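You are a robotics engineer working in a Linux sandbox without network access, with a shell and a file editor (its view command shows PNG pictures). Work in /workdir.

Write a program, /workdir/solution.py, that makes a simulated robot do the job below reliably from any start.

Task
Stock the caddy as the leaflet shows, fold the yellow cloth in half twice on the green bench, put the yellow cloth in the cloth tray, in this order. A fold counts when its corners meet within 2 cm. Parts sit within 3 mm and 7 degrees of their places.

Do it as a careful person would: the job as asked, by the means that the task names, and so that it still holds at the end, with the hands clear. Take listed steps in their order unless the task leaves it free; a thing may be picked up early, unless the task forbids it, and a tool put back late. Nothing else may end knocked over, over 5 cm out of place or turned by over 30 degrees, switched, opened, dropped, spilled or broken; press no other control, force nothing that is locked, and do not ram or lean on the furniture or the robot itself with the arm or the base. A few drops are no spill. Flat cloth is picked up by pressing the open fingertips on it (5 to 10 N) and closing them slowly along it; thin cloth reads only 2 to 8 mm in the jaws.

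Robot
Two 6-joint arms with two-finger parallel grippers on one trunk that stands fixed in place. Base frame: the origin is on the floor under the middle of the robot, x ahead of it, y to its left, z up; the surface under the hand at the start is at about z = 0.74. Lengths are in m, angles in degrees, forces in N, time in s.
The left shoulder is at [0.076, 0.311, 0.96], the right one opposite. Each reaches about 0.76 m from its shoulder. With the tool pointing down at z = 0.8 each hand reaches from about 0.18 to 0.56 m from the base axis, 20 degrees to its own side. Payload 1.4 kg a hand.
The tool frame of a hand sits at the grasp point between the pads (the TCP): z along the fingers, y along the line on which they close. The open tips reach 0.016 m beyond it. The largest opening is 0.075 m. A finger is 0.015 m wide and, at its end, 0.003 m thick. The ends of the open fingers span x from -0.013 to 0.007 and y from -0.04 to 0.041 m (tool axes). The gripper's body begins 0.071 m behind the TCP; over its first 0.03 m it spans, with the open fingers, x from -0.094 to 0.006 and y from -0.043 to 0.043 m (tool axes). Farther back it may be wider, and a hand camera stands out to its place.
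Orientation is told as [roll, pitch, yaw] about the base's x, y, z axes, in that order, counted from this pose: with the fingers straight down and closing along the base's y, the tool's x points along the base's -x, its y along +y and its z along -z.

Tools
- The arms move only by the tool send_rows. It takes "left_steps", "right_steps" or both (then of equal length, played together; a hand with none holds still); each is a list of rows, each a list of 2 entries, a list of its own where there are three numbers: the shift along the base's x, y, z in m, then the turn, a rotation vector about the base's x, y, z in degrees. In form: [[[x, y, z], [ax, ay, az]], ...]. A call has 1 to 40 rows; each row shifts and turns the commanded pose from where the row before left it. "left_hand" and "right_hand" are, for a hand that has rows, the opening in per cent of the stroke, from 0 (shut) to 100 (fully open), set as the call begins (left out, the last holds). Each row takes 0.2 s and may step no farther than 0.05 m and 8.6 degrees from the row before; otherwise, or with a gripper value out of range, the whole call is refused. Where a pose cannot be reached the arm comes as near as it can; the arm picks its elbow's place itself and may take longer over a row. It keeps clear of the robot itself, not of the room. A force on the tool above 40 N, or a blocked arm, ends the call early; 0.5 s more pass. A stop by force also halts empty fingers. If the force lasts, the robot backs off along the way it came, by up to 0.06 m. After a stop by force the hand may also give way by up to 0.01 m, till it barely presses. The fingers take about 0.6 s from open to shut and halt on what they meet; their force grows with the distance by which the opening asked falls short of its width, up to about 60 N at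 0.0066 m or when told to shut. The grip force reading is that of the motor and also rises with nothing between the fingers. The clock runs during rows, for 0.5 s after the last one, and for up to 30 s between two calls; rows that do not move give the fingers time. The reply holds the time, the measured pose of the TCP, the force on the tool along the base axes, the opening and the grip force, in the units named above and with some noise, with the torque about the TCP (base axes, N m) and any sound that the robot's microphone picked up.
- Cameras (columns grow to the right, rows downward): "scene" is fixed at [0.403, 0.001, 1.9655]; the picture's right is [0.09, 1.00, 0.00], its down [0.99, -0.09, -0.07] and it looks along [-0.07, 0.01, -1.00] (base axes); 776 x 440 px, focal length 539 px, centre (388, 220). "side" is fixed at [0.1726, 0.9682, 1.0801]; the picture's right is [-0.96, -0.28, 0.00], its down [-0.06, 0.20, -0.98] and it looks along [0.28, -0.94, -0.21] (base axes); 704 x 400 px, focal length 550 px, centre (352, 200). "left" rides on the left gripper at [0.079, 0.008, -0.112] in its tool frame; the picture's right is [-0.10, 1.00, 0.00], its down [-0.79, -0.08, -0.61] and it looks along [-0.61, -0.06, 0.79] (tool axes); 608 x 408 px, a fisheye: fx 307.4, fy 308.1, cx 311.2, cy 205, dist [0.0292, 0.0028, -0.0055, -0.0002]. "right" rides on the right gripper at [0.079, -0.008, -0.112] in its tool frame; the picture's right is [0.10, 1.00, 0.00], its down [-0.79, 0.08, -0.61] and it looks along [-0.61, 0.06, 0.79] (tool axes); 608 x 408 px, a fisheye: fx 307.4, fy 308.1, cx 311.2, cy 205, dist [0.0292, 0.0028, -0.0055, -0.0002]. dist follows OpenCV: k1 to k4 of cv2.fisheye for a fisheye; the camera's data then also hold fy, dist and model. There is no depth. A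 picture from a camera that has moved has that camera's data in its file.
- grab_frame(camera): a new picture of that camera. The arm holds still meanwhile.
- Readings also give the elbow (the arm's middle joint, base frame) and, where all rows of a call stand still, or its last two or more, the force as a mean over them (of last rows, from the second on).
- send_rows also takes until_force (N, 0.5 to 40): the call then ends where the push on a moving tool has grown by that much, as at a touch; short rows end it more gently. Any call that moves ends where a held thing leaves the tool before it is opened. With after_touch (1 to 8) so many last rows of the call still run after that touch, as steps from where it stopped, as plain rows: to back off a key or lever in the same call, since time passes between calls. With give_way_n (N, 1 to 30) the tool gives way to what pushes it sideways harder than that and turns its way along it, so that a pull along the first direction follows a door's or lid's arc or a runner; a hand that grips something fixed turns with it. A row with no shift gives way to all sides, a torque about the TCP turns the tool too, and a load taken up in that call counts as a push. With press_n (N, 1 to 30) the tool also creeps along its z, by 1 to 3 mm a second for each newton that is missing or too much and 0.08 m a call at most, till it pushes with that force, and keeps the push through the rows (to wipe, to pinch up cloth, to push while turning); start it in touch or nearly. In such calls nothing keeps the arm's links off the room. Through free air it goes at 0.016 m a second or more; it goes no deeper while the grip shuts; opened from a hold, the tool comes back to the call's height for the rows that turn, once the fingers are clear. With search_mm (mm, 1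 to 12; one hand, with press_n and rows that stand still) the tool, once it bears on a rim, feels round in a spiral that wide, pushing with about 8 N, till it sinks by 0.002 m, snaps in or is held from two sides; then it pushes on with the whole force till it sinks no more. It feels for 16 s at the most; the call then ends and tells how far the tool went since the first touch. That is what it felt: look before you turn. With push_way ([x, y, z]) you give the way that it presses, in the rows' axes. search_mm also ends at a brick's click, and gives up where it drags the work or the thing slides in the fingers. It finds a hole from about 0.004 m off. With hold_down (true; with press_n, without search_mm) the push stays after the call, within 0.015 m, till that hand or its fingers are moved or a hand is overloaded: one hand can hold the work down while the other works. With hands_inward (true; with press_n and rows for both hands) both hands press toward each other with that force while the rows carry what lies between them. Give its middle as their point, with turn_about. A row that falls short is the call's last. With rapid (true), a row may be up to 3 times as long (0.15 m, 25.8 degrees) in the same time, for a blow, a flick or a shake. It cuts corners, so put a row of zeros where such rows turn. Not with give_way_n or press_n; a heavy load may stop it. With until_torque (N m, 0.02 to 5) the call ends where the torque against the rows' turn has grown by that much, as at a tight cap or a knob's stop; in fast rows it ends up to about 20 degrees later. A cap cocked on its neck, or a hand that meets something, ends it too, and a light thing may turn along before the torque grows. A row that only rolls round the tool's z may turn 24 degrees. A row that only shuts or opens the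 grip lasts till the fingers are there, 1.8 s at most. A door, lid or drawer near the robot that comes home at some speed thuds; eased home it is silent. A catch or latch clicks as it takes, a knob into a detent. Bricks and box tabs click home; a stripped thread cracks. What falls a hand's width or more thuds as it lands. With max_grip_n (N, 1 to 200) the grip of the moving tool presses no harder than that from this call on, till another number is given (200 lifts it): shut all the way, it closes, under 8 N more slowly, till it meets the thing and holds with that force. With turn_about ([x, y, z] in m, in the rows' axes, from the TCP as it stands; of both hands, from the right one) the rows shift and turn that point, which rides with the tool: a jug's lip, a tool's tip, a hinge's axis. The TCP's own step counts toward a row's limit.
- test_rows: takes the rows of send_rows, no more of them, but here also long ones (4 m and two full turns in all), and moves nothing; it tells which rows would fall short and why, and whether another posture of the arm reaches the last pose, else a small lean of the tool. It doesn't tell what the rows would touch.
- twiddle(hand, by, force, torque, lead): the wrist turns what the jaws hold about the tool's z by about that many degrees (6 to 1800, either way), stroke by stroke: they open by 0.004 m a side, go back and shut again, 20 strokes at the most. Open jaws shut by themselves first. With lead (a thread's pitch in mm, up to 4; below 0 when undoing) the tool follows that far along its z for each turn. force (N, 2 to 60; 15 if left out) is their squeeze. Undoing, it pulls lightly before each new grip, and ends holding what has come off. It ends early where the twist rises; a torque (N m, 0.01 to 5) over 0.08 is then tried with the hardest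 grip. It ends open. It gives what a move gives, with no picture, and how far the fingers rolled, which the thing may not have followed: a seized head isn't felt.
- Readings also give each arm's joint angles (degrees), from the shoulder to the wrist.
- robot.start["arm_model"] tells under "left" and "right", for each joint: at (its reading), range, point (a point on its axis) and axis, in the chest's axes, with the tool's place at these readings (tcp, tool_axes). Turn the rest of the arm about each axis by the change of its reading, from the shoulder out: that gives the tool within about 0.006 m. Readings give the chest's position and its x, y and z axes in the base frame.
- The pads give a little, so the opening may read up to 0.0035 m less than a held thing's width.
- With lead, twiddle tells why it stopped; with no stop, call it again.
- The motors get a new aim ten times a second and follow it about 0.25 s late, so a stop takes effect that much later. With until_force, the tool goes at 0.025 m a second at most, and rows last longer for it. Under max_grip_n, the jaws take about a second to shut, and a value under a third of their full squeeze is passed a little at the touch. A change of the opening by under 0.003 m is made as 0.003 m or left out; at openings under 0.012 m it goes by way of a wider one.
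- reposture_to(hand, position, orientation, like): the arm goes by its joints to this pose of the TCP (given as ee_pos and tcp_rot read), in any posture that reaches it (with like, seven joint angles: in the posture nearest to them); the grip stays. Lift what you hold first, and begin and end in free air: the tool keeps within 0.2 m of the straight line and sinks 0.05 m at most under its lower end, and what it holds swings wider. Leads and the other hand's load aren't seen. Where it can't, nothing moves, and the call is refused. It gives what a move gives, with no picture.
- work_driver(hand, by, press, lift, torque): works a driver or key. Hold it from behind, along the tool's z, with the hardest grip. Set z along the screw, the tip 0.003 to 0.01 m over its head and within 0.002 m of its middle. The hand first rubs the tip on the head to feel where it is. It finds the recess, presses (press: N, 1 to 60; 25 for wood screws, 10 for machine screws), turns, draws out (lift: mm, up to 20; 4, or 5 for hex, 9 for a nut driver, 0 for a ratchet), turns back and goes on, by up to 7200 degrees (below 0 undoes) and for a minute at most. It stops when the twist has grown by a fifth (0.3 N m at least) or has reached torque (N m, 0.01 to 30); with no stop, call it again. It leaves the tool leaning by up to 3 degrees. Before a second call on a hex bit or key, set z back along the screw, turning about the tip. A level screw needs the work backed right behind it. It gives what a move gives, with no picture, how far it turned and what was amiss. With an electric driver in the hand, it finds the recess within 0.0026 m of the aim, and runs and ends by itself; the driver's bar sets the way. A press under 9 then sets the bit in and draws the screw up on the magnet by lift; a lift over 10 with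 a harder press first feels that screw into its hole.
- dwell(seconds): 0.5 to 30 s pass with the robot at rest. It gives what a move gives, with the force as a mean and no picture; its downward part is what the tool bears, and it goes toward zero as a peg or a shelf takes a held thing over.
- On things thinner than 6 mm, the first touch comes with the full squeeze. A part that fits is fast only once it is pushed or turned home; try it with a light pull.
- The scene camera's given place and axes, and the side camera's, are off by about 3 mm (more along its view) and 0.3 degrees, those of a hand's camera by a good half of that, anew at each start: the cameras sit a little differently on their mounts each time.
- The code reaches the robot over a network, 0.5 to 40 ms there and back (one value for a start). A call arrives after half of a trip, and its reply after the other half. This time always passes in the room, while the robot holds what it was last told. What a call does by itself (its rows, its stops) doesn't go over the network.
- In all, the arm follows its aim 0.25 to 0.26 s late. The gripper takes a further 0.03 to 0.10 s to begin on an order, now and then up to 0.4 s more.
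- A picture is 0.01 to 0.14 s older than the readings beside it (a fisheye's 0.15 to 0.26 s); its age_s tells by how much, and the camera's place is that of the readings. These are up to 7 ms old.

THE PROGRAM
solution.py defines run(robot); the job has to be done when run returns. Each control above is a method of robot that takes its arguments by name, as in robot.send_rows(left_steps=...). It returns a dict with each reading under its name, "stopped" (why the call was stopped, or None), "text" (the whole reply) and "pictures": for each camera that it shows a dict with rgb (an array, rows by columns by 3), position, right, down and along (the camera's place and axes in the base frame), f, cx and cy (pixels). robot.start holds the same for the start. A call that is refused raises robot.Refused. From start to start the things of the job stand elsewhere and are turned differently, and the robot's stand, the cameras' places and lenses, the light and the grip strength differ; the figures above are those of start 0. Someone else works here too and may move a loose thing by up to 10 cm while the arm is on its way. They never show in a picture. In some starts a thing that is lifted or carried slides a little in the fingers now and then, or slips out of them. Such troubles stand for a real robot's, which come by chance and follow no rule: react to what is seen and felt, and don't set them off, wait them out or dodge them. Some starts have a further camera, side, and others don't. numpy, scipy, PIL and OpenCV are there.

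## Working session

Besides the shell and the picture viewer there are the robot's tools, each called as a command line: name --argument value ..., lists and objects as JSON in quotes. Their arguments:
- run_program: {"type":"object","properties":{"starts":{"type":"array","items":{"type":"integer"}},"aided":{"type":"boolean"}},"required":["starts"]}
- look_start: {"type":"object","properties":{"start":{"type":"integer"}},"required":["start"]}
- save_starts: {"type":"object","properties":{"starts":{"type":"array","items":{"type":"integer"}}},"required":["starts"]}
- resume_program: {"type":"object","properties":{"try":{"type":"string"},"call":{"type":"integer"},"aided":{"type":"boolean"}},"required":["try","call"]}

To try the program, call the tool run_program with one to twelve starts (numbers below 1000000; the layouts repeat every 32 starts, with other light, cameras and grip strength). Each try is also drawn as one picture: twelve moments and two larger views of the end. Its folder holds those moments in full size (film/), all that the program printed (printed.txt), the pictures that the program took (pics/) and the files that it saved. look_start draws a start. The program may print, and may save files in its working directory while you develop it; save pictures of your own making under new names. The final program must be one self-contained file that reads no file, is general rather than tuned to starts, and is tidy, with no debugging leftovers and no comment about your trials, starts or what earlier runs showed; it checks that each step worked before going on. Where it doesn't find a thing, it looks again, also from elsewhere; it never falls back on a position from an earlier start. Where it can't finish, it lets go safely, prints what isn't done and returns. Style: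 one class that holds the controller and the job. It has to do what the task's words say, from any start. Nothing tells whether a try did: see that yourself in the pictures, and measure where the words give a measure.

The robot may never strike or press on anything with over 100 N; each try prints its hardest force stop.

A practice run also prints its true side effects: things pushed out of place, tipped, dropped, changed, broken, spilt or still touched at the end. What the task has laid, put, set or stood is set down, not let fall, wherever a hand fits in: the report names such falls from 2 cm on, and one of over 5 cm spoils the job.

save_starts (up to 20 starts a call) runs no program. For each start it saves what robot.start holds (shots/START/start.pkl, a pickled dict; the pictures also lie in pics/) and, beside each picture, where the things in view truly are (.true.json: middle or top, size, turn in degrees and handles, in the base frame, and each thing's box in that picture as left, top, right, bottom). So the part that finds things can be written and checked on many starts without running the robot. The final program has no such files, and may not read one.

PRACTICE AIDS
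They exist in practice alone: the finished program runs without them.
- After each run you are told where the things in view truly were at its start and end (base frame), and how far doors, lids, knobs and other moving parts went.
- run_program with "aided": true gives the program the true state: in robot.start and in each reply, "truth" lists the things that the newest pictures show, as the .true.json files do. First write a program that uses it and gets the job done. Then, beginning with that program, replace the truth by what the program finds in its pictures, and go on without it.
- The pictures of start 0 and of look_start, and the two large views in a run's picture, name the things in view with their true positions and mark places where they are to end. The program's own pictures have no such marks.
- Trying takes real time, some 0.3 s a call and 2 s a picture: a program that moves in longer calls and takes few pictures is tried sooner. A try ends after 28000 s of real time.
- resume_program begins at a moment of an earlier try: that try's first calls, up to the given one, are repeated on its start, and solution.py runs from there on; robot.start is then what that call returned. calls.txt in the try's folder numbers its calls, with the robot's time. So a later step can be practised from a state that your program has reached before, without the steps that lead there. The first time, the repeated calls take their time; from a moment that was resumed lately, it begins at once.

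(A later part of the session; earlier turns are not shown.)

```bash
cd /workdir/src; ls -la; wc -l *.py; cat build.sh; cat a_geometry.py
```

```text
total 108
drwxr-xr-x  2 agent agent  4096 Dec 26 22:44 .
drwxr-xr-x 10 agent agent  4096 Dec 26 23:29 ..
-rw-r--r--  1 agent agent 17540 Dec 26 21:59 a_geometry.py
-rw-r--r--  1 agent agent 18257 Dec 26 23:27 b_vision.py
-rwxr-xr-x  1 agent agent   188 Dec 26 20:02 build.sh
-rw-r--r--  1 agent agent 19538 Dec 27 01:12 c_core.py
-rw-r--r--  1 agent agent 14728 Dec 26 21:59 d_caddy.py
-rw-r--r--  1 agent agent 16539 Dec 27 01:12 e_cloth.py
  396 a_geometry.py
  315 b_vision.py
  346 c_core.py
  275 d_caddy.py
  284 e_cloth.py
 1616 total
#!/bin/bash
cd /workdir/src; cat a_*.py b_*.py $(ls c_*.py d_*.py e_*.py f_*.py 2>/dev/null) > ../dev/main.py
cat ../dev/main.py $(for f in "$@"; do echo ../dev/$f; done) > ../solution.py
"""Stock the caddy, fold the yellow cloth in half twice and lay it in the cloth tray.

The things are found by their colours and located by fitting their edges in the pictures.
One Kalman filter holds their places together with the errors of the arms and cameras, so
every picture also calibrates the arm that took it. Lengths are in m and angles in radians,
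except in the tables of shapes, which are in mm.
"""
import itertools
from types import SimpleNamespace as Bag

import cv2
import numpy as np
from numpy.linalg import inv, norm
from scipy.spatial import cKDTree
from scipy.spatial.transform import Rotation

MM = 0.001
DEG = np.pi / 180
TABLE = 0.74
CELL = 4 * MM
UP = np.array([0.0, 0.0, 1.0])
HANDS = ("left", "right")


# ---------------------------------------------------------------- poses

def rot_x(angle):
    c, s = np.cos(angle), np.sin(angle)
    return np.array([[1, 0, 0], [0, c, -s], [0, s, c]])


def rot_y(angle):
    c, s = np.cos(angle), np.sin(angle)
    return np.array([[c, 0, s], [0, 1, 0], [-s, 0, c]])


def rot_z(angle):
    c, s = np.cos(angle), np.sin(angle)
    return np.array([[c, -s, 0], [s, c, 0], [0, 0, 1]])


def turn(vector):
    return cv2.Rodrigues(np.asarray(vector, float))[0]


def turn_vector(matrix):
    return Rotation.from_matrix(matrix).as_rotvec()


def pose(position=(0, 0, 0), rotation=np.eye(3)):
    frame = np.eye(4)
    frame[:3, :3], frame[:3, 3] = rotation, position
    return frame


def apply(frame, points):
    return np.asarray(points) @ frame[:3, :3].T + frame[:3, 3]


def shifted(frame, shift):
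    return pose(shift) @ frame


def nudge(twist):
    return pose(twist[:3], turn(twist[3:]))


def difference(start, end):
    """The twist, in the axes of start, that nudges start onto end."""
    step = inv(start) @ end
    return np.r_[step[:3, 3], turn_vector(step[:3, :3])]


def blend(start, end, share):
    return start @ nudge(share * difference(start, end))


def unit(vector):
    return vector / np.maximum(norm(vector, axis=-1, keepdims=True), 1e-9)


def bearing(vector):
    return np.arctan2(vector[1], vector[0])


def heading_vector(angle):
    return np.array([np.cos(angle), np.sin(angle), 0.0])


def wrap(angle, period=2 * np.pi):
    return (angle + period / 2) % period - period / 2


def lattice(*axes):
    return np.stack(np.meshgrid(*axes, indexing="ij"), -1).reshape(-1, len(axes))


# ---------------------------------------------------------------- the arms

SHOULDER = {"left": np.array([0.06, 0.3, 0.96]), "right": np.array([0.06, -0.3, 0.96])}
SHOULDER_LINK, UPPER_ARM, FOREARM, WRIST_LINK = 0.02, 0.264, (0.245, 0.06), 0.0739
WRIST_TO_TCP = np.array([0.044, 0.0, 0.1663])
FINGERS_DOWN = np.diag([-1.0, 1.0, -1.0])
JOINT_LOW = np.array([-140, -80, -66, -84, -84, -114]) * DEG
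JOINT_HIGH = np.array([140, 114, 82, 84, 84, 114]) * DEG
JOINT_LAG = np.array([0.25, 0.65, 0.45, 0.45, 0.35, 0.3]) * DEG
JOINT_STIFFNESS = np.array([80.0, 80.0, 80.0, 10.0, 10.0, 10.0])
STROKE = 0.075
FINGER_TIP = 0.016


def chain(hand, q):
    """The tool's pose, and each joint's axis and a point on it."""
    base = rot_z(q[0])
    pitch = base @ rot_y(q[1] + q[2] + q[3])
    shoulder = SHOULDER[hand] + SHOULDER_LINK * base[:, 0]
    elbow = shoulder + UPPER_ARM * (base @ rot_y(q[1]))[:, 2]
    knuckle = elbow + base @ rot_y(q[1] + q[2]) @ (FOREARM[0], 0, FOREARM[1])
    wrist = knuckle + WRIST_LINK * pitch[:, 0]
    rotation = pitch @ rot_z(q[4]) @ rot_x(q[5]) @ rot_y(np.pi / 2)
    axes = [UP, base[:, 1], base[:, 1], base[:, 1], pitch[:, 2], rotation[:, 2]]
    points = [SHOULDER[hand], shoulder, elbow, knuckle, wrist, wrist]
    return pose(wrist + rotation @ WRIST_TO_TCP, rotation), np.array(axes), np.array(points)


def forward(hand, q):
    return chain(hand, q)[0]


def levers(hand, q, point):
    """How a point that rides with the tool moves with each joint, one row a joint."""
    tool, axes, points = chain(hand, q)
    return np.cross(axes, apply(tool, point) - points)


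def inverse(hand, tool):
    """The joint angles for a pose; out of reach, those of a pose near it with a joint at its limit."""
    wrist = apply(tool, -WRIST_TO_TCP) - SHOULDER[hand]
    azimuth = bearing(wrist)
    r = rot_z(-azimuth) @ tool[:3, :3] @ rot_y(-np.pi / 2)
    pitch = np.arctan2(-r[2, 0], r[0, 0])
    out = norm(wrist[:2]) - SHOULDER_LINK - WRIST_LINK * np.cos(pitch)
    up = wrist[2] + WRIST_LINK * np.sin(pitch)
    fore, crook = np.hypot(*FOREARM), np.arctan2(*FOREARM)
    bend = np.arccos(np.clip((out ** 2 + up ** 2 - UPPER_ARM ** 2 - fore ** 2) / (2 * UPPER_ARM * fore), -1, 1))
    elbow = np.clip(bend - crook, JOINT_LOW[2], JOINT_HIGH[2])
    shoulder = np.arctan2(out, up) - np.arctan2(fore * np.sin(elbow + crook), UPPER_ARM + fore * np.cos(elbow + crook))
    return np.clip([azimuth, shoulder, elbow, wrap(pitch - shoulder - elbow), np.arcsin(np.clip(r[1, 0], -1, 1)),
                    np.arctan2(-r[1, 2], r[1, 1])], JOINT_LOW, JOINT_HIGH)


def joint_margin(q):
    return min((q - JOINT_LOW).min(), (JOINT_HIGH - q).min())


def leaning(heading, tilt):
    """The tool's axes with the fingers leaning from straight down toward a heading."""
    return rot_z(heading) @ rot_y(-tilt) @ FINGERS_DOWN


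def read_tool(reply, hand):
    angles = Rotation.from_euler("xyz", reply[hand + "_tcp_rot"], degrees=True)
    return pose(reply[hand + "_ee_pos"], angles.as_matrix() @ FINGERS_DOWN)


def row_between(start, end):
    return np.array([end[:3, 3] - start[:3, 3], turn_vector(end[:3, :3] @ start[:3, :3].T) / DEG])


def straight(hand, start, end, count=None):
    """Joint angles along the straight way between two poses."""
    count = count or int(norm(end[:3, 3] - start[:3, 3]) / 0.03) + 1
    return [inverse(hand, blend(start, end, k / count)) for k in range(1, count + 1)]


# The gripper in its tool frame, in mm: a finger as (z, back edge, thickness), the rest as boxes.
FINGER = np.array([[-66, -97, 25], [-55, -97, 25], [-45, -78, 23], [-30, -52, 17], [-10, -35, 9], [16, -13, 3]])
FINGER_FRONT = 7
HAND_BOXES = np.array([[[-97, -50, -108], [7, 50, -64]],
                       [[-80, -36, -215], [-8, 36, -108]],
                       [[7, -19, -135], [91, 19, -100]]])
HAND_CAMERA = np.array([0.079, 0.0, -0.112])


def hand_distance(points, opening):
    """Distance from the gripper of points given in its tool frame."""
    points = points / MM
    x, y, z = points[..., 0], abs(points[..., 1]) - opening / MM / 2, points[..., 2]
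    back, thickness = (np.interp(z, FINGER[:, 0], FINGER[:, k]) for k in (1, 2))
    gaps = [np.stack([np.maximum(0.75 * (back - x), x - FINGER_FRONT), np.maximum(-y, y - thickness),
                      np.maximum(FINGER[0, 0] - z, z - FINGER[-1, 0])], -1)]
    gaps += [np.maximum(low - points, points - high) for low, high in HAND_BOXES]
    gaps = np.array(gaps)
    return (norm(np.maximum(gaps, 0), axis=-1) + np.minimum(gaps.max(-1), 0)).min(0) * MM


def body_margin(hand, tool):
    """How far the hand's camera and fingers stay outside the zone round the robot's own body."""
    margins = []
    for point, keep_off in ((apply(tool, HAND_CAMERA), 0.0), (tool[:3, 3], -0.02)):
        margins += [max(point[0] - 0.195, point[2] - 0.935) - keep_off,
                    norm(point[:2] - SHOULDER[hand][:2]) - 0.115, norm(point[:2]) - 0.17]
    return min(margins)


def hand_hulls(opening):
    """Corners of convex pieces that together cover the gripper, in its tool frame."""
    hulls = [lattice(*box.T) for box in HAND_BOXES]
    for side, k in itertools.product((-1, 1), range(len(FINGER) - 1)):
        hulls.append(np.array([[x, side * (opening / MM / 2 + y), z] for z, back, thickness in FINGER[k:k + 2]
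                               for x in (back, FINGER_FRONT) for y in (0, thickness)]))
    return [hull * MM for hull in hulls]


HAND_CORNERS = np.concatenate(hand_hulls(0.05))


def strain_of(hand, tool, opening, obstacles):
    """How awkward a pose of a hand is; infinite if it is out of reach or too tight."""
    heights = apply(tool, HAND_CORNERS)[:, 2] - TABLE
    if heights.min() < 2 * MM or body_margin(hand, tool) < 0:
        return np.inf
    q = inverse(hand, tool)
    margin = min(joint_margin(q), joint_margin(inverse(hand, shifted(tool, 0.04 * UP))))
    if margin < 1.5 * DEG:
        return np.inf
    near = obstacles[norm(obstacles - tool[:3, 3], axis=1) < 0.2]
    room = min(hand_distance(apply(inv(tool), near), opening).min(initial=1), heights[:8 * len(HAND_BOXES)].min())
    if room < MM:
        return np.inf
    sight = np.linspace(apply(tool, HAND_CAMERA), tool[:3, 3] - 0.03 * UP, 12)[:-2]
    blocked = norm(near[:, None] - sight, axis=2).min(initial=1) < 12 * MM
    return (10 * MM / room) ** 2 + (8 * DEG / margin) ** 2 + blocked + norm(q[4:]) ** 2 / 2


def arm_hulls(hand, q, opening):
    """Corners of convex pieces that together cover an arm, in the base frame."""
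    tool, _, joints = chain(hand, q)
    cube = lattice(*[(-0.04, 0.04)] * 3) @ rot_z(q[0]).T
    return ([apply(tool, hull) for hull in hand_hulls(opening)]
            + [np.r_[start + cube, end + cube] for start, end in zip(joints[1:4], joints[2:5])])


# ---------------------------------------------------------------- the things

def solid(profile, at=(0, 0), half=None, bore=None, marks=None):
    """An upright solid from its (radius, height) profile: round, or a box grown by the radius.

    marks lists the profile's corners that show as lines even where they are not on the outline.
    """
    return Bag(profile=np.array(profile) * MM, at=np.array(at) * MM, marks=marks,
               half=None if half is None else np.array(half) * MM, bore=None if bore is None else bore * MM)


def distance(shape, points):
    """Roughly the signed distance of points from a shape, which is a list of solids."""
    nearest = np.full(points.shape[:-1], np.inf)
    for part in shape:
        x, y, z = points[..., 0] - part.at[0], points[..., 1] - part.at[1], points[..., 2]
        r = np.hypot(x, y) if part.half is None else np.maximum(abs(x) - part.half[0], abs(y) - part.half[1])
        side = r - np.interp(z, part.profile[:, 1], part.profile[:, 0])
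        if part.bore is not None:
            side = np.maximum(side, part.bore - r)
        ends = np.maximum(part.profile[0, 1] - z, z - part.profile[-1, 1])
        nearest = np.minimum(nearest, np.maximum(side, ends))
    return nearest


def midpoints(start, end, step):
    count = max(1, round(norm(end - start) / step))
    return start + (np.arange(count)[:, None] + 0.5) / count * (end - start)


def loop(part, radius, height, step):
    """Points round a solid at one height, and the level directions that point out of it."""
    if part.half is None:
        count = max(4, round(2 * np.pi * radius / step))
        angles = 2 * np.pi * np.arange(count) / count
        out = np.c_[np.cos(angles), np.sin(angles)]
        points = radius * out
    else:
        corners = np.array([[1, 1], [-1, 1], [-1, -1], [1, -1]]) * (part.half + radius)
        sides = [midpoints(corners[k - 1], corners[k], step) for k in range(4)]
        out = np.repeat([[1, 0], [0, 1], [-1, 0], [0, -1]], [len(side) for side in sides], 0)
        points = np.concatenate(sides)
    return np.c_[points + part.at, np.full(len(points), height)], np.c_[out, np.zeros(len(out))]


def skin(shape, step):
    """Evenly spread points on a shape's outside, and their normals."""
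    points, normals = [], []
    for part in shape:
        inner = part.bore if part.bore is not None else 0.0 if part.half is None else -part.half.min()
        outline = np.r_[part.profile, [[inner, part.profile[-1, 1]]]]
        for start, end in zip(outline, outline[1:]):
            outward, upward = unit(end - start)[::-1] * (1, -1)
            for radius, height in midpoints(start, end, step):
                ring, out = loop(part, radius, height, step)
                points.append(ring)
                normals.append(outward * out + upward * UP)
    points, normals = np.concatenate(points), np.concatenate(normals)
    bare = distance(shape, points + 0.5 * MM * normals) > 0
    return points[bare], normals[bare]


def edges(shape, eye, step):
    """Points on the creases, marks and outlines of a shape as seen from eye, and their directions."""
    points, directions = [], []

    def add_line(start, end):
        points.append(midpoints(start, end, step))
        directions.append(np.tile(unit(end - start), (len(points[-1]), 1)))

    for part in shape:
        low, high = part.profile[0, 1], part.profile[-1, 1]
        toward = eye[:2] - part.at
        slopes = np.diff(np.r_[[[0, low]], part.profile, [[0, high]]], axis=0)
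        bores = [] if part.bore is None else [(part.bore, low), (part.bore, high)]
        for k, (radius, height) in enumerate([*part.profile, *bores]):
            ring, out = loop(part, radius, height, step)
            if part.marks is not None and k not in part.marks:
                before, after = (rise * (out[:, :2] @ toward - radius) - run * (eye[2] - height)
                                 for run, rise in slopes[k:k + 2])
                ring, out = ring[before * after < 0], out[before * after < 0]
            points.append(ring)
            directions.append(np.cross(UP, out))
        for (r0, z0), (r1, z1) in zip(part.profile, part.profile[1:]):
            if part.half is not None:
                for sign in lattice((-1, 1), (-1, 1)):
                    add_line(np.r_[part.at + sign * (part.half + r0), z0], np.r_[part.at + sign * (part.half + r1), z1])
            elif z1 - z0 > MM:
                cosine = (r0 + (r1 - r0) * (eye[2] - z0) / (z1 - z0)) / max(norm(toward), 1e-9)
                for side in (-1, 1) if abs(cosine) < 1 else ():
                    out = heading_vector(bearing(toward) + side * np.arccos(cosine))
                    add_line(np.r_[part.at, z0] + r0 * out, np.r_[part.at, z1] + r1 * out)
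    return np.concatenate(points), np.concatenate(directions)


def hidden(points, eye, bodies):
    """Which points lie behind any of the bodies, each a (kind, pose), as seen from eye."""
    rays = unit(eye - points)
    steps = np.r_[np.arange(1.2, 40, 1.2), np.arange(40, 200, 3)] * MM
    covered = np.zeros(len(points), bool)
    for kind, frame in bodies:
        offset = apply(frame, kind.middle) - points
        passing = norm(offset - rays * np.maximum((offset * rays).sum(1, keepdims=True), 0), axis=1)
        near = np.flatnonzero((passing < kind.reach) & ~covered)
        probes = apply(inv(frame), points[near, None] + steps[:, None] * rays[near, None])
        covered[near] = (distance(kind.shape, probes.astype(np.float32)) < -0.25 * MM).any(1)
    return covered


def kind_of(shape, paint, step=5 * MM, squeeze=25, **more):
    """A kind of thing. paint lists (colour, lowest, highest) bands of its surface, the telling one first."""
    points, normals = skin(shape, step)
    low, high = points.min(0), points.max(0)
    bands = [(colour, (points[:, 2] >= start * MM) & (points[:, 2] <= end * MM)) for colour, start, end in paint]
    return Bag(shape=shape, points=points, normals=normals, bands=bands, middle=(low + high) / 2,
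               reach=norm(high - low) / 2 + step, height=high[2], round=shape[0].half is None,
               half=np.maximum(high, -low)[:2], squeeze=squeeze, **more)


FLOOR, RIM, WALL = 10.5, 33.5, 3
ITEMS = {
    "tissue pack": kind_of(
        [solid([(0, 0), (0, 70)], half=(9.9, 25.9))],
        [("blue", 0, 71)], socket=(60, 30), holds=(54, 60, 66)),
    "dropper bottle": kind_of(
        [solid([(14.2, 0), (15.8, 2), (15.8, 25), (15.8, 50.5), (8.3, 63.5)], marks=(2, 3)),
         solid([(9.6, 63.5), (9.6, 77.5)], marks=(0,)), solid([(4.9, 77.5), (4.9, 95)], marks=())],
        [("brown", 51, 63), ("murky", 0, 24), ("label", 26, 49), ("black", 64, 96)], socket=(0, 30), holds=(47, 52)),
    "air blower": kind_of(
        [solid([(18.5, 0), (21.3, 2.7), (21.3, 50.7), (18.7, 62.8), (7.8, 74.6)], marks=()),
         solid([(5.4, 74.6), (1.7, 115)], marks=(0,))],
        [("red", 0, 73)], squeeze=10, socket=(-66, 30), holds=(49, 54)),
    "finger cot jar": kind_of(
        [solid([(18.8, 0), (18.8, 49)], marks=()), solid([(19.8, 49), (19.8, 60)])],
        [("orange", 50, 61), ("label", 0, 48)], socket=(60, -34.3), holds=(50, 56)),
    "swab tube": kind_of(
        [solid([(10.8, 0), (10.8, 63)], marks=()), solid([(11.8, 63), (11.8, 78)])],
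        [("green", 64, 79), ("label", 38, 60)], step=4 * MM, socket=(0, -34.3), holds=(67, 73)),
    "inspection torch": kind_of(
        [solid([(8.7, 0), (8.7, 53.6)], marks=()), solid([(10.5, 53.6), (10.5, 70)])],
        [("purple", 0, 52), ("white", 69.5, 71)], step=4 * MM, socket=(-66, -34.3), holds=(58, 65)),
}
LEAFLET_STEPS = (("tissue pack", "dropper bottle", "air blower"), ("finger cot jar", "swab tube", "inspection torch"))
BORES = {"dropper bottle": 17.3, "air blower": 22.7, "finger cot jar": 20.2, "swab tube": 12.2, "inspection torch": 10.1}
CADDY = kind_of(
    [solid([(0, 0), (0, FLOOR)], half=(97.8, 63.6)),
     solid([(WALL, FLOOR), (WALL, RIM)], ITEMS["tissue pack"].socket, half=(11.2, 27.2), bore=0),
     *(solid([(bore + WALL, FLOOR), (bore + WALL, RIM)], ITEMS[name].socket, bore=bore) for name, bore in BORES.items())],
    [("grey", 0, 40)], step=9 * MM)
TRAY = kind_of(
    [solid([(0, 0), (0, 4)], half=(104, 104), marks=()), solid([(5, 0), (5, 22)], half=(104, 104), bore=0)],
    [("white", 0, 30)], step=16 * MM)
KINDS = {"caddy": CADDY, "tray": TRAY, **ITEMS}
```

```bash
cd /workdir/src; cat c_core.py
```

```text
# ---------------------------------------------------------------- the job

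# Standard deviations of an arm's errors: joint offsets, play, sag for each m of lever,
# what wanders with the posture, and the twist of the camera on its mount.
ARM_DOUBT = np.array([[1.6 * DEG] * 6, [0.15 * DEG] * 5 + [0.4 * DEG], [0.01 * DEG] + [2.5 * DEG] * 2 + [6 * DEG] * 3,
                      [0.2 * DEG] * 6, [1.5 * MM] * 3 + [0.2 * DEG] * 3])
USUAL_PLAY = np.array([0.25, 0.1, 0.15, 0.15, 0.2, 0.3]) * DEG
SCENE_DOUBT = np.array([3 * MM, 3 * MM, 6 * MM] + [0.3 * DEG] * 3)
HAND_WEIGHT_AT = np.array([-0.035, 0.0, -0.1])
SHEET = 0.296
TIP = np.array([0.006, 0.0, FINGER_TIP])
SIDE = {"left": 1, "right": -1}
WORK_PLACE = np.array([0.42, -0.04])
# By the number of folds made: how high the cloth's corners stand in mm, and where in its frame the hands press to slide it.
CORNER_HEIGHTS = ((2, 2, 2, 2), (10, 10, 4, 4), (14, 14, 9, 9))
PRESS_SPOTS = (((-0.08, 0.11, 0), (-0.08, -0.11, 0)), ((-0.105, 0.03, 0), (0.105, -0.025, 0)))
P = dict(w=(0.045, 0.055, 0.045), f=(10, 12, 10), g=(7.5, 25, 25), stretch=(0.008, 0.006), low=0.008, hang=0.16, trail=0.17, bias=(0.003, 0.005),
         inset=((0.014, 0.014), (0.014, 0.014)), tilts=(((15, 22, 30, 38),) * 2, ((35,), (35,))), ways=((1, -1), (1, -1)), slide=6, rel=0.025,
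         at=0.02, deep=0.012, lean=7, high=0.06)
STILL = [[0.0] * 3] * 2
# Grasps as (the fingers' tilt against the item's axis in degrees, how far the TCP stays off that axis in mm).
UPRIGHT_GRASPS = [(tilt, 0) for tilt in (10, 0, 16, 22, 28, 32, 36, 40, 44, 48, 54)]
LYING_GRASPS = [(tilt, back) for back in (2, 6, 10, 14) for tilt in (58, 64, -50, -56, 90, -90)]


class Job:
    """Moves the arms, keeps track of the things, and does the steps of the job.

    A step that goes wrong raises RuntimeError; the loop round it looks again and tries anew.
    """

    def __init__(self, robot):
        self.robot = robot
        sizes = {"scene": 6, **dict.fromkeys(HANDS, ARM_DOUBT.size), **dict.fromkeys(KINDS, 6), "cloth": 12}
        ends = np.cumsum(list(sizes.values()))
        self.slot = {name: slice(end - size, end) for (name, size), end in zip(sizes.items(), ends)}
        self.errors = np.zeros(ends[-1])
        self.doubt = np.diag(np.r_[SCENE_DOUBT, ARM_DOUBT.ravel(), ARM_DOUBT.ravel(), np.zeros(6 * len(KINDS) + 12)] ** 2)
        pictures = robot.start["pictures"]
        self.scene_pose = camera_pose(pictures["scene"])
        self.tone = dict.fromkeys(("scene", *HANDS), np.array([-0.2, -0.18, 4.6], np.float32))
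        self.arms, self.things, self.leaflet, self.view, self.overview = {}, {}, None, None, None
        self.cloth, self.cloth_yaw, self.folds, self.closed_end = None, 0.0, 0, 1
        for hand in HANDS:
            tool = read_tool(robot.start, hand)
            q = inverse(hand, tool)
            self.arms[hand] = Bag(q=q, aim=tool, way=np.zeros(6), slack=np.zeros(6), opening=STROKE,
                                  mount=inv(tool) @ camera_pose(pictures[hand]))
            self.errors[self.slot[hand]].reshape(5, 6)[1] = USUAL_PLAY
            self.note_joints(hand, q)

    # ---- where things are

    def link_error(self, hand, errors, slack, lever):
        offset, play, sag, wander, _ = errors[self.slot[hand]].reshape(5, 6)
        return offset - play * slack + sag * lever + wander

    def joints(self, hand, errors=None):
        """The true joint angles of an arm."""
        arm = self.arms[hand]
        return arm.q + self.link_error(hand, self.errors if errors is None else errors, arm.slack, arm.lever)

    def frame(self, name, errors=None):
        """The true pose of a hand's tool or of a thing; None is the base."""
        errors = self.errors if errors is None else errors
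        if name is None:
            return np.eye(4)
        if name in HANDS:
            return forward(name, self.joints(name, errors))
        thing = self.things[name]
        return self.frame(thing.parent, errors) @ thing.local @ nudge(errors[self.slot[name]])

    def eye(self, camera, errors=None):
        errors = self.errors if errors is None else errors
        mounted = self.scene_pose if camera == "scene" else self.frame(camera, errors) @ self.arms[camera].mount
        return mounted @ nudge(errors[self.slot[camera]][-6:])

    def sensitivity(self, function, *names):
        """How the pose that function makes of the errors twists with each one that bears on the names."""
        columns, names = set(), list(names)
        for name in filter(None, names):
            columns.update(range(len(self.errors))[self.slot[name]])
            names += [self.things[name].parent] if name in self.things else []
        now, matrix = function(self.errors), np.zeros((6, len(self.errors)))
        for column in columns:
            step = inv(now) @ function(self.errors + 1e-6 * (np.arange(len(self.errors)) == column))
            matrix[:, column] = step[[0, 1, 2, 2, 0, 1], [3, 3, 3, 1, 2, 0]] / 1e-6
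        return matrix

    def enter(self, name, parent, frame, doubt):
        """Starts afresh on a thing that is at about this pose."""
        slot = self.slot[name]
        self.things[name] = Bag(parent=parent, local=inv(self.frame(parent)) @ frame)
        self.errors[slot] = self.doubt[slot] = self.doubt[:, slot] = 0
        self.doubt[slot, slot] = doubt

    def attach(self, name, parent):
        """From now on the thing rides with a hand or the caddy, or with None stands on the bench."""
        def local(errors):
            return inv(self.frame(parent, errors)) @ self.frame(name, errors)

        change = np.eye(len(self.errors))
        change[self.slot[name]] = self.sensitivity(local, name, parent)
        self.things[name] = Bag(parent=parent, local=local(self.errors))
        self.errors[self.slot[name]] = 0
        self.doubt = change @ self.doubt @ change.T

    def loosen(self, name, doubt):
        self.doubt[self.slot[name], self.slot[name]] += doubt

    def bodies(self, *but):
        return [(KINDS[name], self.frame(name)) for name in self.things if name not in but]

    def children(self, parent):
        return [name for name, thing in self.things.items() if thing.parent == parent]

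    # ---- looking

    def measure(self, camera, name, extra=None):
        """Fits a thing to the newest picture and, if that convinces, learns from it.

        extra is further doubt about the thing's pose, which is kept only if the fit convinces.
        """
        def relative(errors):
            return inv(self.eye(camera, errors)) @ self.frame(name, errors)

        kind, view, frame = KINDS[name], self.view, self.frame(name)
        view.pose = self.eye(camera)
        sight = apply(inv(frame), view.pose[:3, 3]) - kind.middle
        if norm(project(view, apply(frame, kind.middle)) - view.centre) > 420 or camera in HANDS and norm(sight) > 0.42:
            return None
        extra = np.zeros((6, 6)) if extra is None else extra
        matrix = self.sensitivity(relative, camera, name)
        blur = 0.3 * norm(sight) / view.focal[0]
        flaw = np.diag([blur ** 2] * 3 + [(blur / kind.reach) ** 2] * 3)
        flaw[:3, :3] += np.outer(sight, sight) * (blur / kind.reach) ** 2 * 4
        prior = matrix @ self.doubt @ matrix.T + extra + flaw
        fit = register(view, kind, frame, prior, self.bodies(name))
        if convincing(fit) and fit.surprise < 6:
            self.loosen(name, extra)
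            gain = self.doubt @ matrix.T @ inv(prior)
            linear = relative(self.errors) @ nudge(fit.twist)
            self.errors += gain @ fit.twist
            self.errors += gain @ (difference(relative(self.errors), linear) - flaw @ inv(prior) @ fit.twist)
            self.doubt -= gain @ (prior - fit.covariance) @ gain.T
            self.doubt = (self.doubt + self.doubt.T) / 2
            view.seen[name], view.pose = fit, self.eye(camera)
        return fit

    def look(self, camera):
        """Takes a picture and measures the known things in it. Gives the names of those seen."""
        picture = self.robot.grab_frame(camera=camera)["pictures"][camera]
        if camera in HANDS:
            self.note_joints(camera, inverse(camera, camera_pose(picture) @ inv(self.arms[camera].mount)))
        view = self.view = view_of(picture, self.tone[camera])
        self.tone[camera], view.pose, view.seen, view.camera = view.tone, self.eye(camera), {}, camera
        hulls = [self.leaflet] if camera == "scene" and self.leaflet is not None else []
        for hand, arm in self.arms.items():
            if hand == camera:
                view.shade = 0.8
                own = hand_hulls(arm.gap)
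                hulls += [apply(self.frame(hand), hull) for hull in own[:1] + own[len(HAND_BOXES):]]
            else:
                hulls += arm_hulls(hand, self.joints(hand), arm.gap)
        mask_out(view, hulls)
        for name in KINDS:
            if name in self.things and self.things[name].parent in HANDS:
                self.measure_held(camera, name)
            elif name in self.things and (name != "tray" or camera == "scene"):
                self.measure(camera, name, resting_doubt(self.frame(name), 0.25 * MM, 0.1 * DEG, tipping=0))
        return set(view.seen)

    def measure_held(self, camera, name):
        """Measures a thing in the fingers, allowing for ever larger slides until a fit convinces."""
        if camera != self.things[name].parent:
            return
        closing = self.frame(name)[:3, :3].T @ self.frame(camera)[:3, 1]
        grip = apply(inv(self.frame(name)), self.frame(camera)[:3, 3])
        pivoting = np.r_[np.cross(grip, closing), closing]
        for slide, swing in ((0.5 * MM, 0.7 * DEG), (4 * MM, 4 * DEG), (8 * MM, 10 * DEG)):
            extra = np.diag(np.square([0.3 * slide] * 2 + [slide] + [0.2 * swing] * 3))
            self.measure(camera, name, extra + np.outer(pivoting, pivoting) * swing ** 2)
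            if name in self.view.seen:
                return

    def find(self, name, within=None, lying=False, better_than=0.0):
        """Searches the newest picture for a thing on the bench: everywhere, or within a distance of its last place."""
        step = (8 if name in ("caddy", "tray") else 5) * MM
        if within is not None:
            places = apply(self.frame(name), KINDS[name].middle)[:2] + lattice(*[np.arange(-within, within, step)] * 2)
        else:
            places = lattice(np.arange(0.18, 0.82, step), np.arange(-0.78 if name == "tray" else -0.2, 0.75, step))
        if self.leaflet is not None:
            behind = unit(self.leaflet[2] - self.leaflet[0])[:2]
            places = places[(places - self.leaflet[0, :2]) @ behind < -0.01]
        fit = detect(self.view, KINDS[name], places, self.bodies(name, *self.children(name)), lying)
        if fit is None or fit.quality < better_than:
            return False
        yaw = 0 if KINDS[name].round and not lying else 5 * DEG
        self.enter(name, None, fit.pose, resting_doubt(fit.pose, 10 * MM, yaw))
        self.measure(self.view.camera, name)
        return True

    # ---- moving

    def note_joints(self, hand, q, turned_at=None):
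        """Takes in a new reading of the motors; turned_at is where each one last set out in its present way."""
        arm, wander = self.arms[hand], self.slot[hand].start + 18 + np.arange(6)
        play = np.maximum(self.errors[self.slot[hand]][6:12], 0.1 * DEG)
        since, slack = turned_at or (arm.q, arm.slack)
        kept = np.exp(-norm(q - arm.q) / (30 * DEG))
        self.errors[wander] *= kept
        self.doubt[wander] *= kept
        self.doubt[:, wander] *= kept
        self.doubt[wander, wander] += (1 - kept ** 2) * ARM_DOUBT[3] ** 2 + (0.05 * DEG) ** 2
        arm.q, arm.slack = q, np.clip(slack + (q - since) / play, -1, 1)
        arm.lever = -levers(hand, q, HAND_WEIGHT_AT)[:, 2]
        arm.gap = getattr(arm, "gap", STROKE)

    def note_reply(self, reply, turned_at=None):
        for hand, arm in self.arms.items():
            self.note_joints(hand, inverse(hand, read_tool(reply, hand)), (turned_at or {}).get(hand))
            arm.gap, arm.force = reply[hand + "_finger_gap"], np.array(reply[hand + "_ft_force"])

    def take_aim(self, hand):
        """Makes the commanded pose, which is unknown at first and after a stop, the present one."""
        arm = self.arms[hand]
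        arm.aim = forward(hand, arm.q)
        angles = Rotation.from_matrix(arm.aim[:3, :3] @ FINGERS_DOWN).as_euler("xyz", degrees=True)
        try:
            self.note_reply(self.robot.reposture_to(hand=hand, position=arm.aim[:3, 3].tolist(), orientation=angles.tolist()))
        except self.robot.Refused:
            pass

    def send(self, rows, turned_at=None, **options):
        """Plays rows, given for each hand. A call that ends early is a setback."""
        for first in range(0, len(next(iter(rows.values()))), 40):
            reply = self.robot.send_rows(**{hand + "_steps": steps[first:first + 40] for hand, steps in rows.items()},
                                         **options)
            trouble = reply["stopped"] or next((line for line in reply["text"].split("\n") if "out of reach" in line), None)
            if trouble:
                self.note_reply(reply)
                for hand in rows:
                    self.take_aim(hand)
                raise RuntimeError(trouble)
        self.note_reply(reply, turned_at)

    def follow(self, paths, pace=0.04, push=None, pushing=False, settle=1, **options):
        """Moves the hands together through equally many true joint angles, by at most pace in a row.

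        The commands lead the joints by their friction and play. push is a force, and the point
        in the tool's frame where it acts, that the hands are to bear on something at the end.
        """
        aims, turned_at = {}, {}
        for hand, path in paths.items():
            arm, before = self.arms[hand], self.joints(hand)
            since, slack, aims[hand] = arm.q.copy(), arm.slack.copy(), [arm.aim]
            for q in path:
                way = np.clip(arm.way + (q - before) / (0.08 * DEG), -1, 1)
                motors = q - self.link_error(hand, self.errors, way, -levers(hand, q, HAND_WEIGHT_AT)[:, 2])
                turning = (way * arm.way < 0) & (q is not path[0])
                since[turning], slack[turning] = (before - q + motors)[turning], arm.way[turning]
                arm.way, before = way, q
                lead = JOINT_LAG * way
                if push is not None and (pushing or q is path[-1]):
                    lead = lead + levers(hand, q, push[1]) @ push[0] / JOINT_STIFFNESS
                aims[hand].append(forward(hand, motors + lead))
            arm.aim, turned_at[hand] = aims[hand][-1], (since, slack)
        rows = {hand: [] for hand in paths}
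        for k in range(len(next(iter(paths.values())))):
            steps = {hand: row_between(aims[hand][k], aims[hand][k + 1]) for hand in paths}
            count = int(max(max(norm(shift) / pace, norm(spin) / 8) for shift, spin in steps.values())) + 1
            for hand, step in steps.items():
                rows[hand] += [(step / count).tolist()] * count
        self.send({hand: steps + [STILL] * settle for hand, steps in rows.items()}, turned_at, **options)

    def move(self, goals, **options):
        """Moves the hands straight to true poses."""
        count = int(max(norm(goal[:3, 3] - self.frame(hand)[:3, 3]) for hand, goal in goals.items()) / 0.03) + 1
        self.follow({hand: straight(hand, self.frame(hand), goal, count) for hand, goal in goals.items()}, **options)

    def grip(self, openings, force=200, rows=2):
        for hand, opening in openings.items():
            self.arms[hand].opening = min(opening, STROKE)
        self.send({hand: [STILL] * rows for hand in openings}, max_grip_n=force,
                  **{hand + "_hand": 100 * self.arms[hand].opening / STROKE for hand in openings})

    def obstacles(self, *but):
        """Points on everything that stands on the bench."""
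        points = [apply(self.frame(name), KINDS[name].points) for name, thing in self.things.items()
                  if name not in but and thing.parent not in HANDS]
        if self.leaflet is not None:
            points += [midpoints(low, high, 0.02) for low, high in
                       zip(np.linspace(*self.leaflet[:2], 22), np.linspace(*self.leaflet[2:], 22))]
        return np.concatenate(points + [np.zeros((1, 3))])

    def room(self, hand, tool, obstacles):
        """The clearance of a hand, and of what it carries, at a pose."""
        near = obstacles[norm(obstacles - tool[:3, 3], axis=1) < 0.22]
        gaps = [hand_distance(apply(inv(tool), near), self.arms[hand].gap).min(initial=1),
                apply(tool, HAND_CORNERS)[:, 2].min() - TABLE]
        for name in self.children(hand):
            carried = tool @ inv(self.frame(hand)) @ self.frame(name)
            gaps += [distance(KINDS[name].shape, apply(inv(carried), near)).min(initial=1),
                     apply(carried, KINDS[name].points)[:, 2].min() - TABLE]
        return min(gaps)

    def way_to(self, hand, goal):
        """Joint angles up from here, across as low as is clear of the things, and down to the goal."""
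        start, obstacles, best = self.frame(hand), self.obstacles(), None
        for height in np.arange(min(start[2, 3], goal[2, 3]), 1.06, 0.02):
            ends = [shifted(end, max(height - end[2, 3], 0) * UP) for end in (start, goal)]
            first, last = (inverse(hand, end) for end in ends)
            across = np.linspace(first, last, int(abs(last - first).max() / (5 * DEG)) + 2)
            tools = [forward(hand, q) for q in across]
            spare = min(min(self.room(hand, tool, obstacles) - 0.022, body_margin(hand, tool) + 0.005) for tool in tools)
            if best is None or spare > best[0]:
                rise = straight(hand, start, ends[0]) if height > start[2, 3] else []
                descent = straight(hand, ends[1], goal) if height > goal[2, 3] else []
                best = spare, rise + list(across[1:]) + descent
            if spare > 0:
                break
        return best[1]

    def travel(self, goals):
        """Takes the hands to true poses over everything that stands in between."""
        paths = {hand: self.way_to(hand, goal) for hand, goal in goals.items()}
        count = max(len(path) for path in paths.values())
        self.follow({hand: path + [path[-1].copy() for _ in range(count - len(path))] for hand, path in paths.items()})

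    def park(self, *hands):
        """Draws the hands back beside the shoulders: out of the scene camera's way, yet clear of the wall on the right."""
        headings = {"left": 80 * DEG, "right": -52 * DEG}
        self.travel({hand: pose(SHOULDER[hand] + 0.23 * heading_vector(headings[hand]) + 0.02 * UP,
                                leaning(headings[hand], 10 * DEG)) for hand in hands})

    def peer(self, hand, place, side=0.0):
        """Looks at a place on the bench from above, with the fingers just beyond it and out of the way."""
        toward = place - SHOULDER[hand]
        tilt, short = (np.interp(norm(toward[:2]), (0.42, 0.62), span) for span in ((10 * DEG, 30 * DEG), (0.03, 0.12)))
        heading = bearing(toward) + side
        position = SHOULDER[hand] + np.clip(norm(toward[:2]) - short, 0.25, 0.55) * heading_vector(heading) - 0.04 * UP
        self.travel({hand: pose(position, leaning(heading, tilt))})
        return self.look(hand)
```

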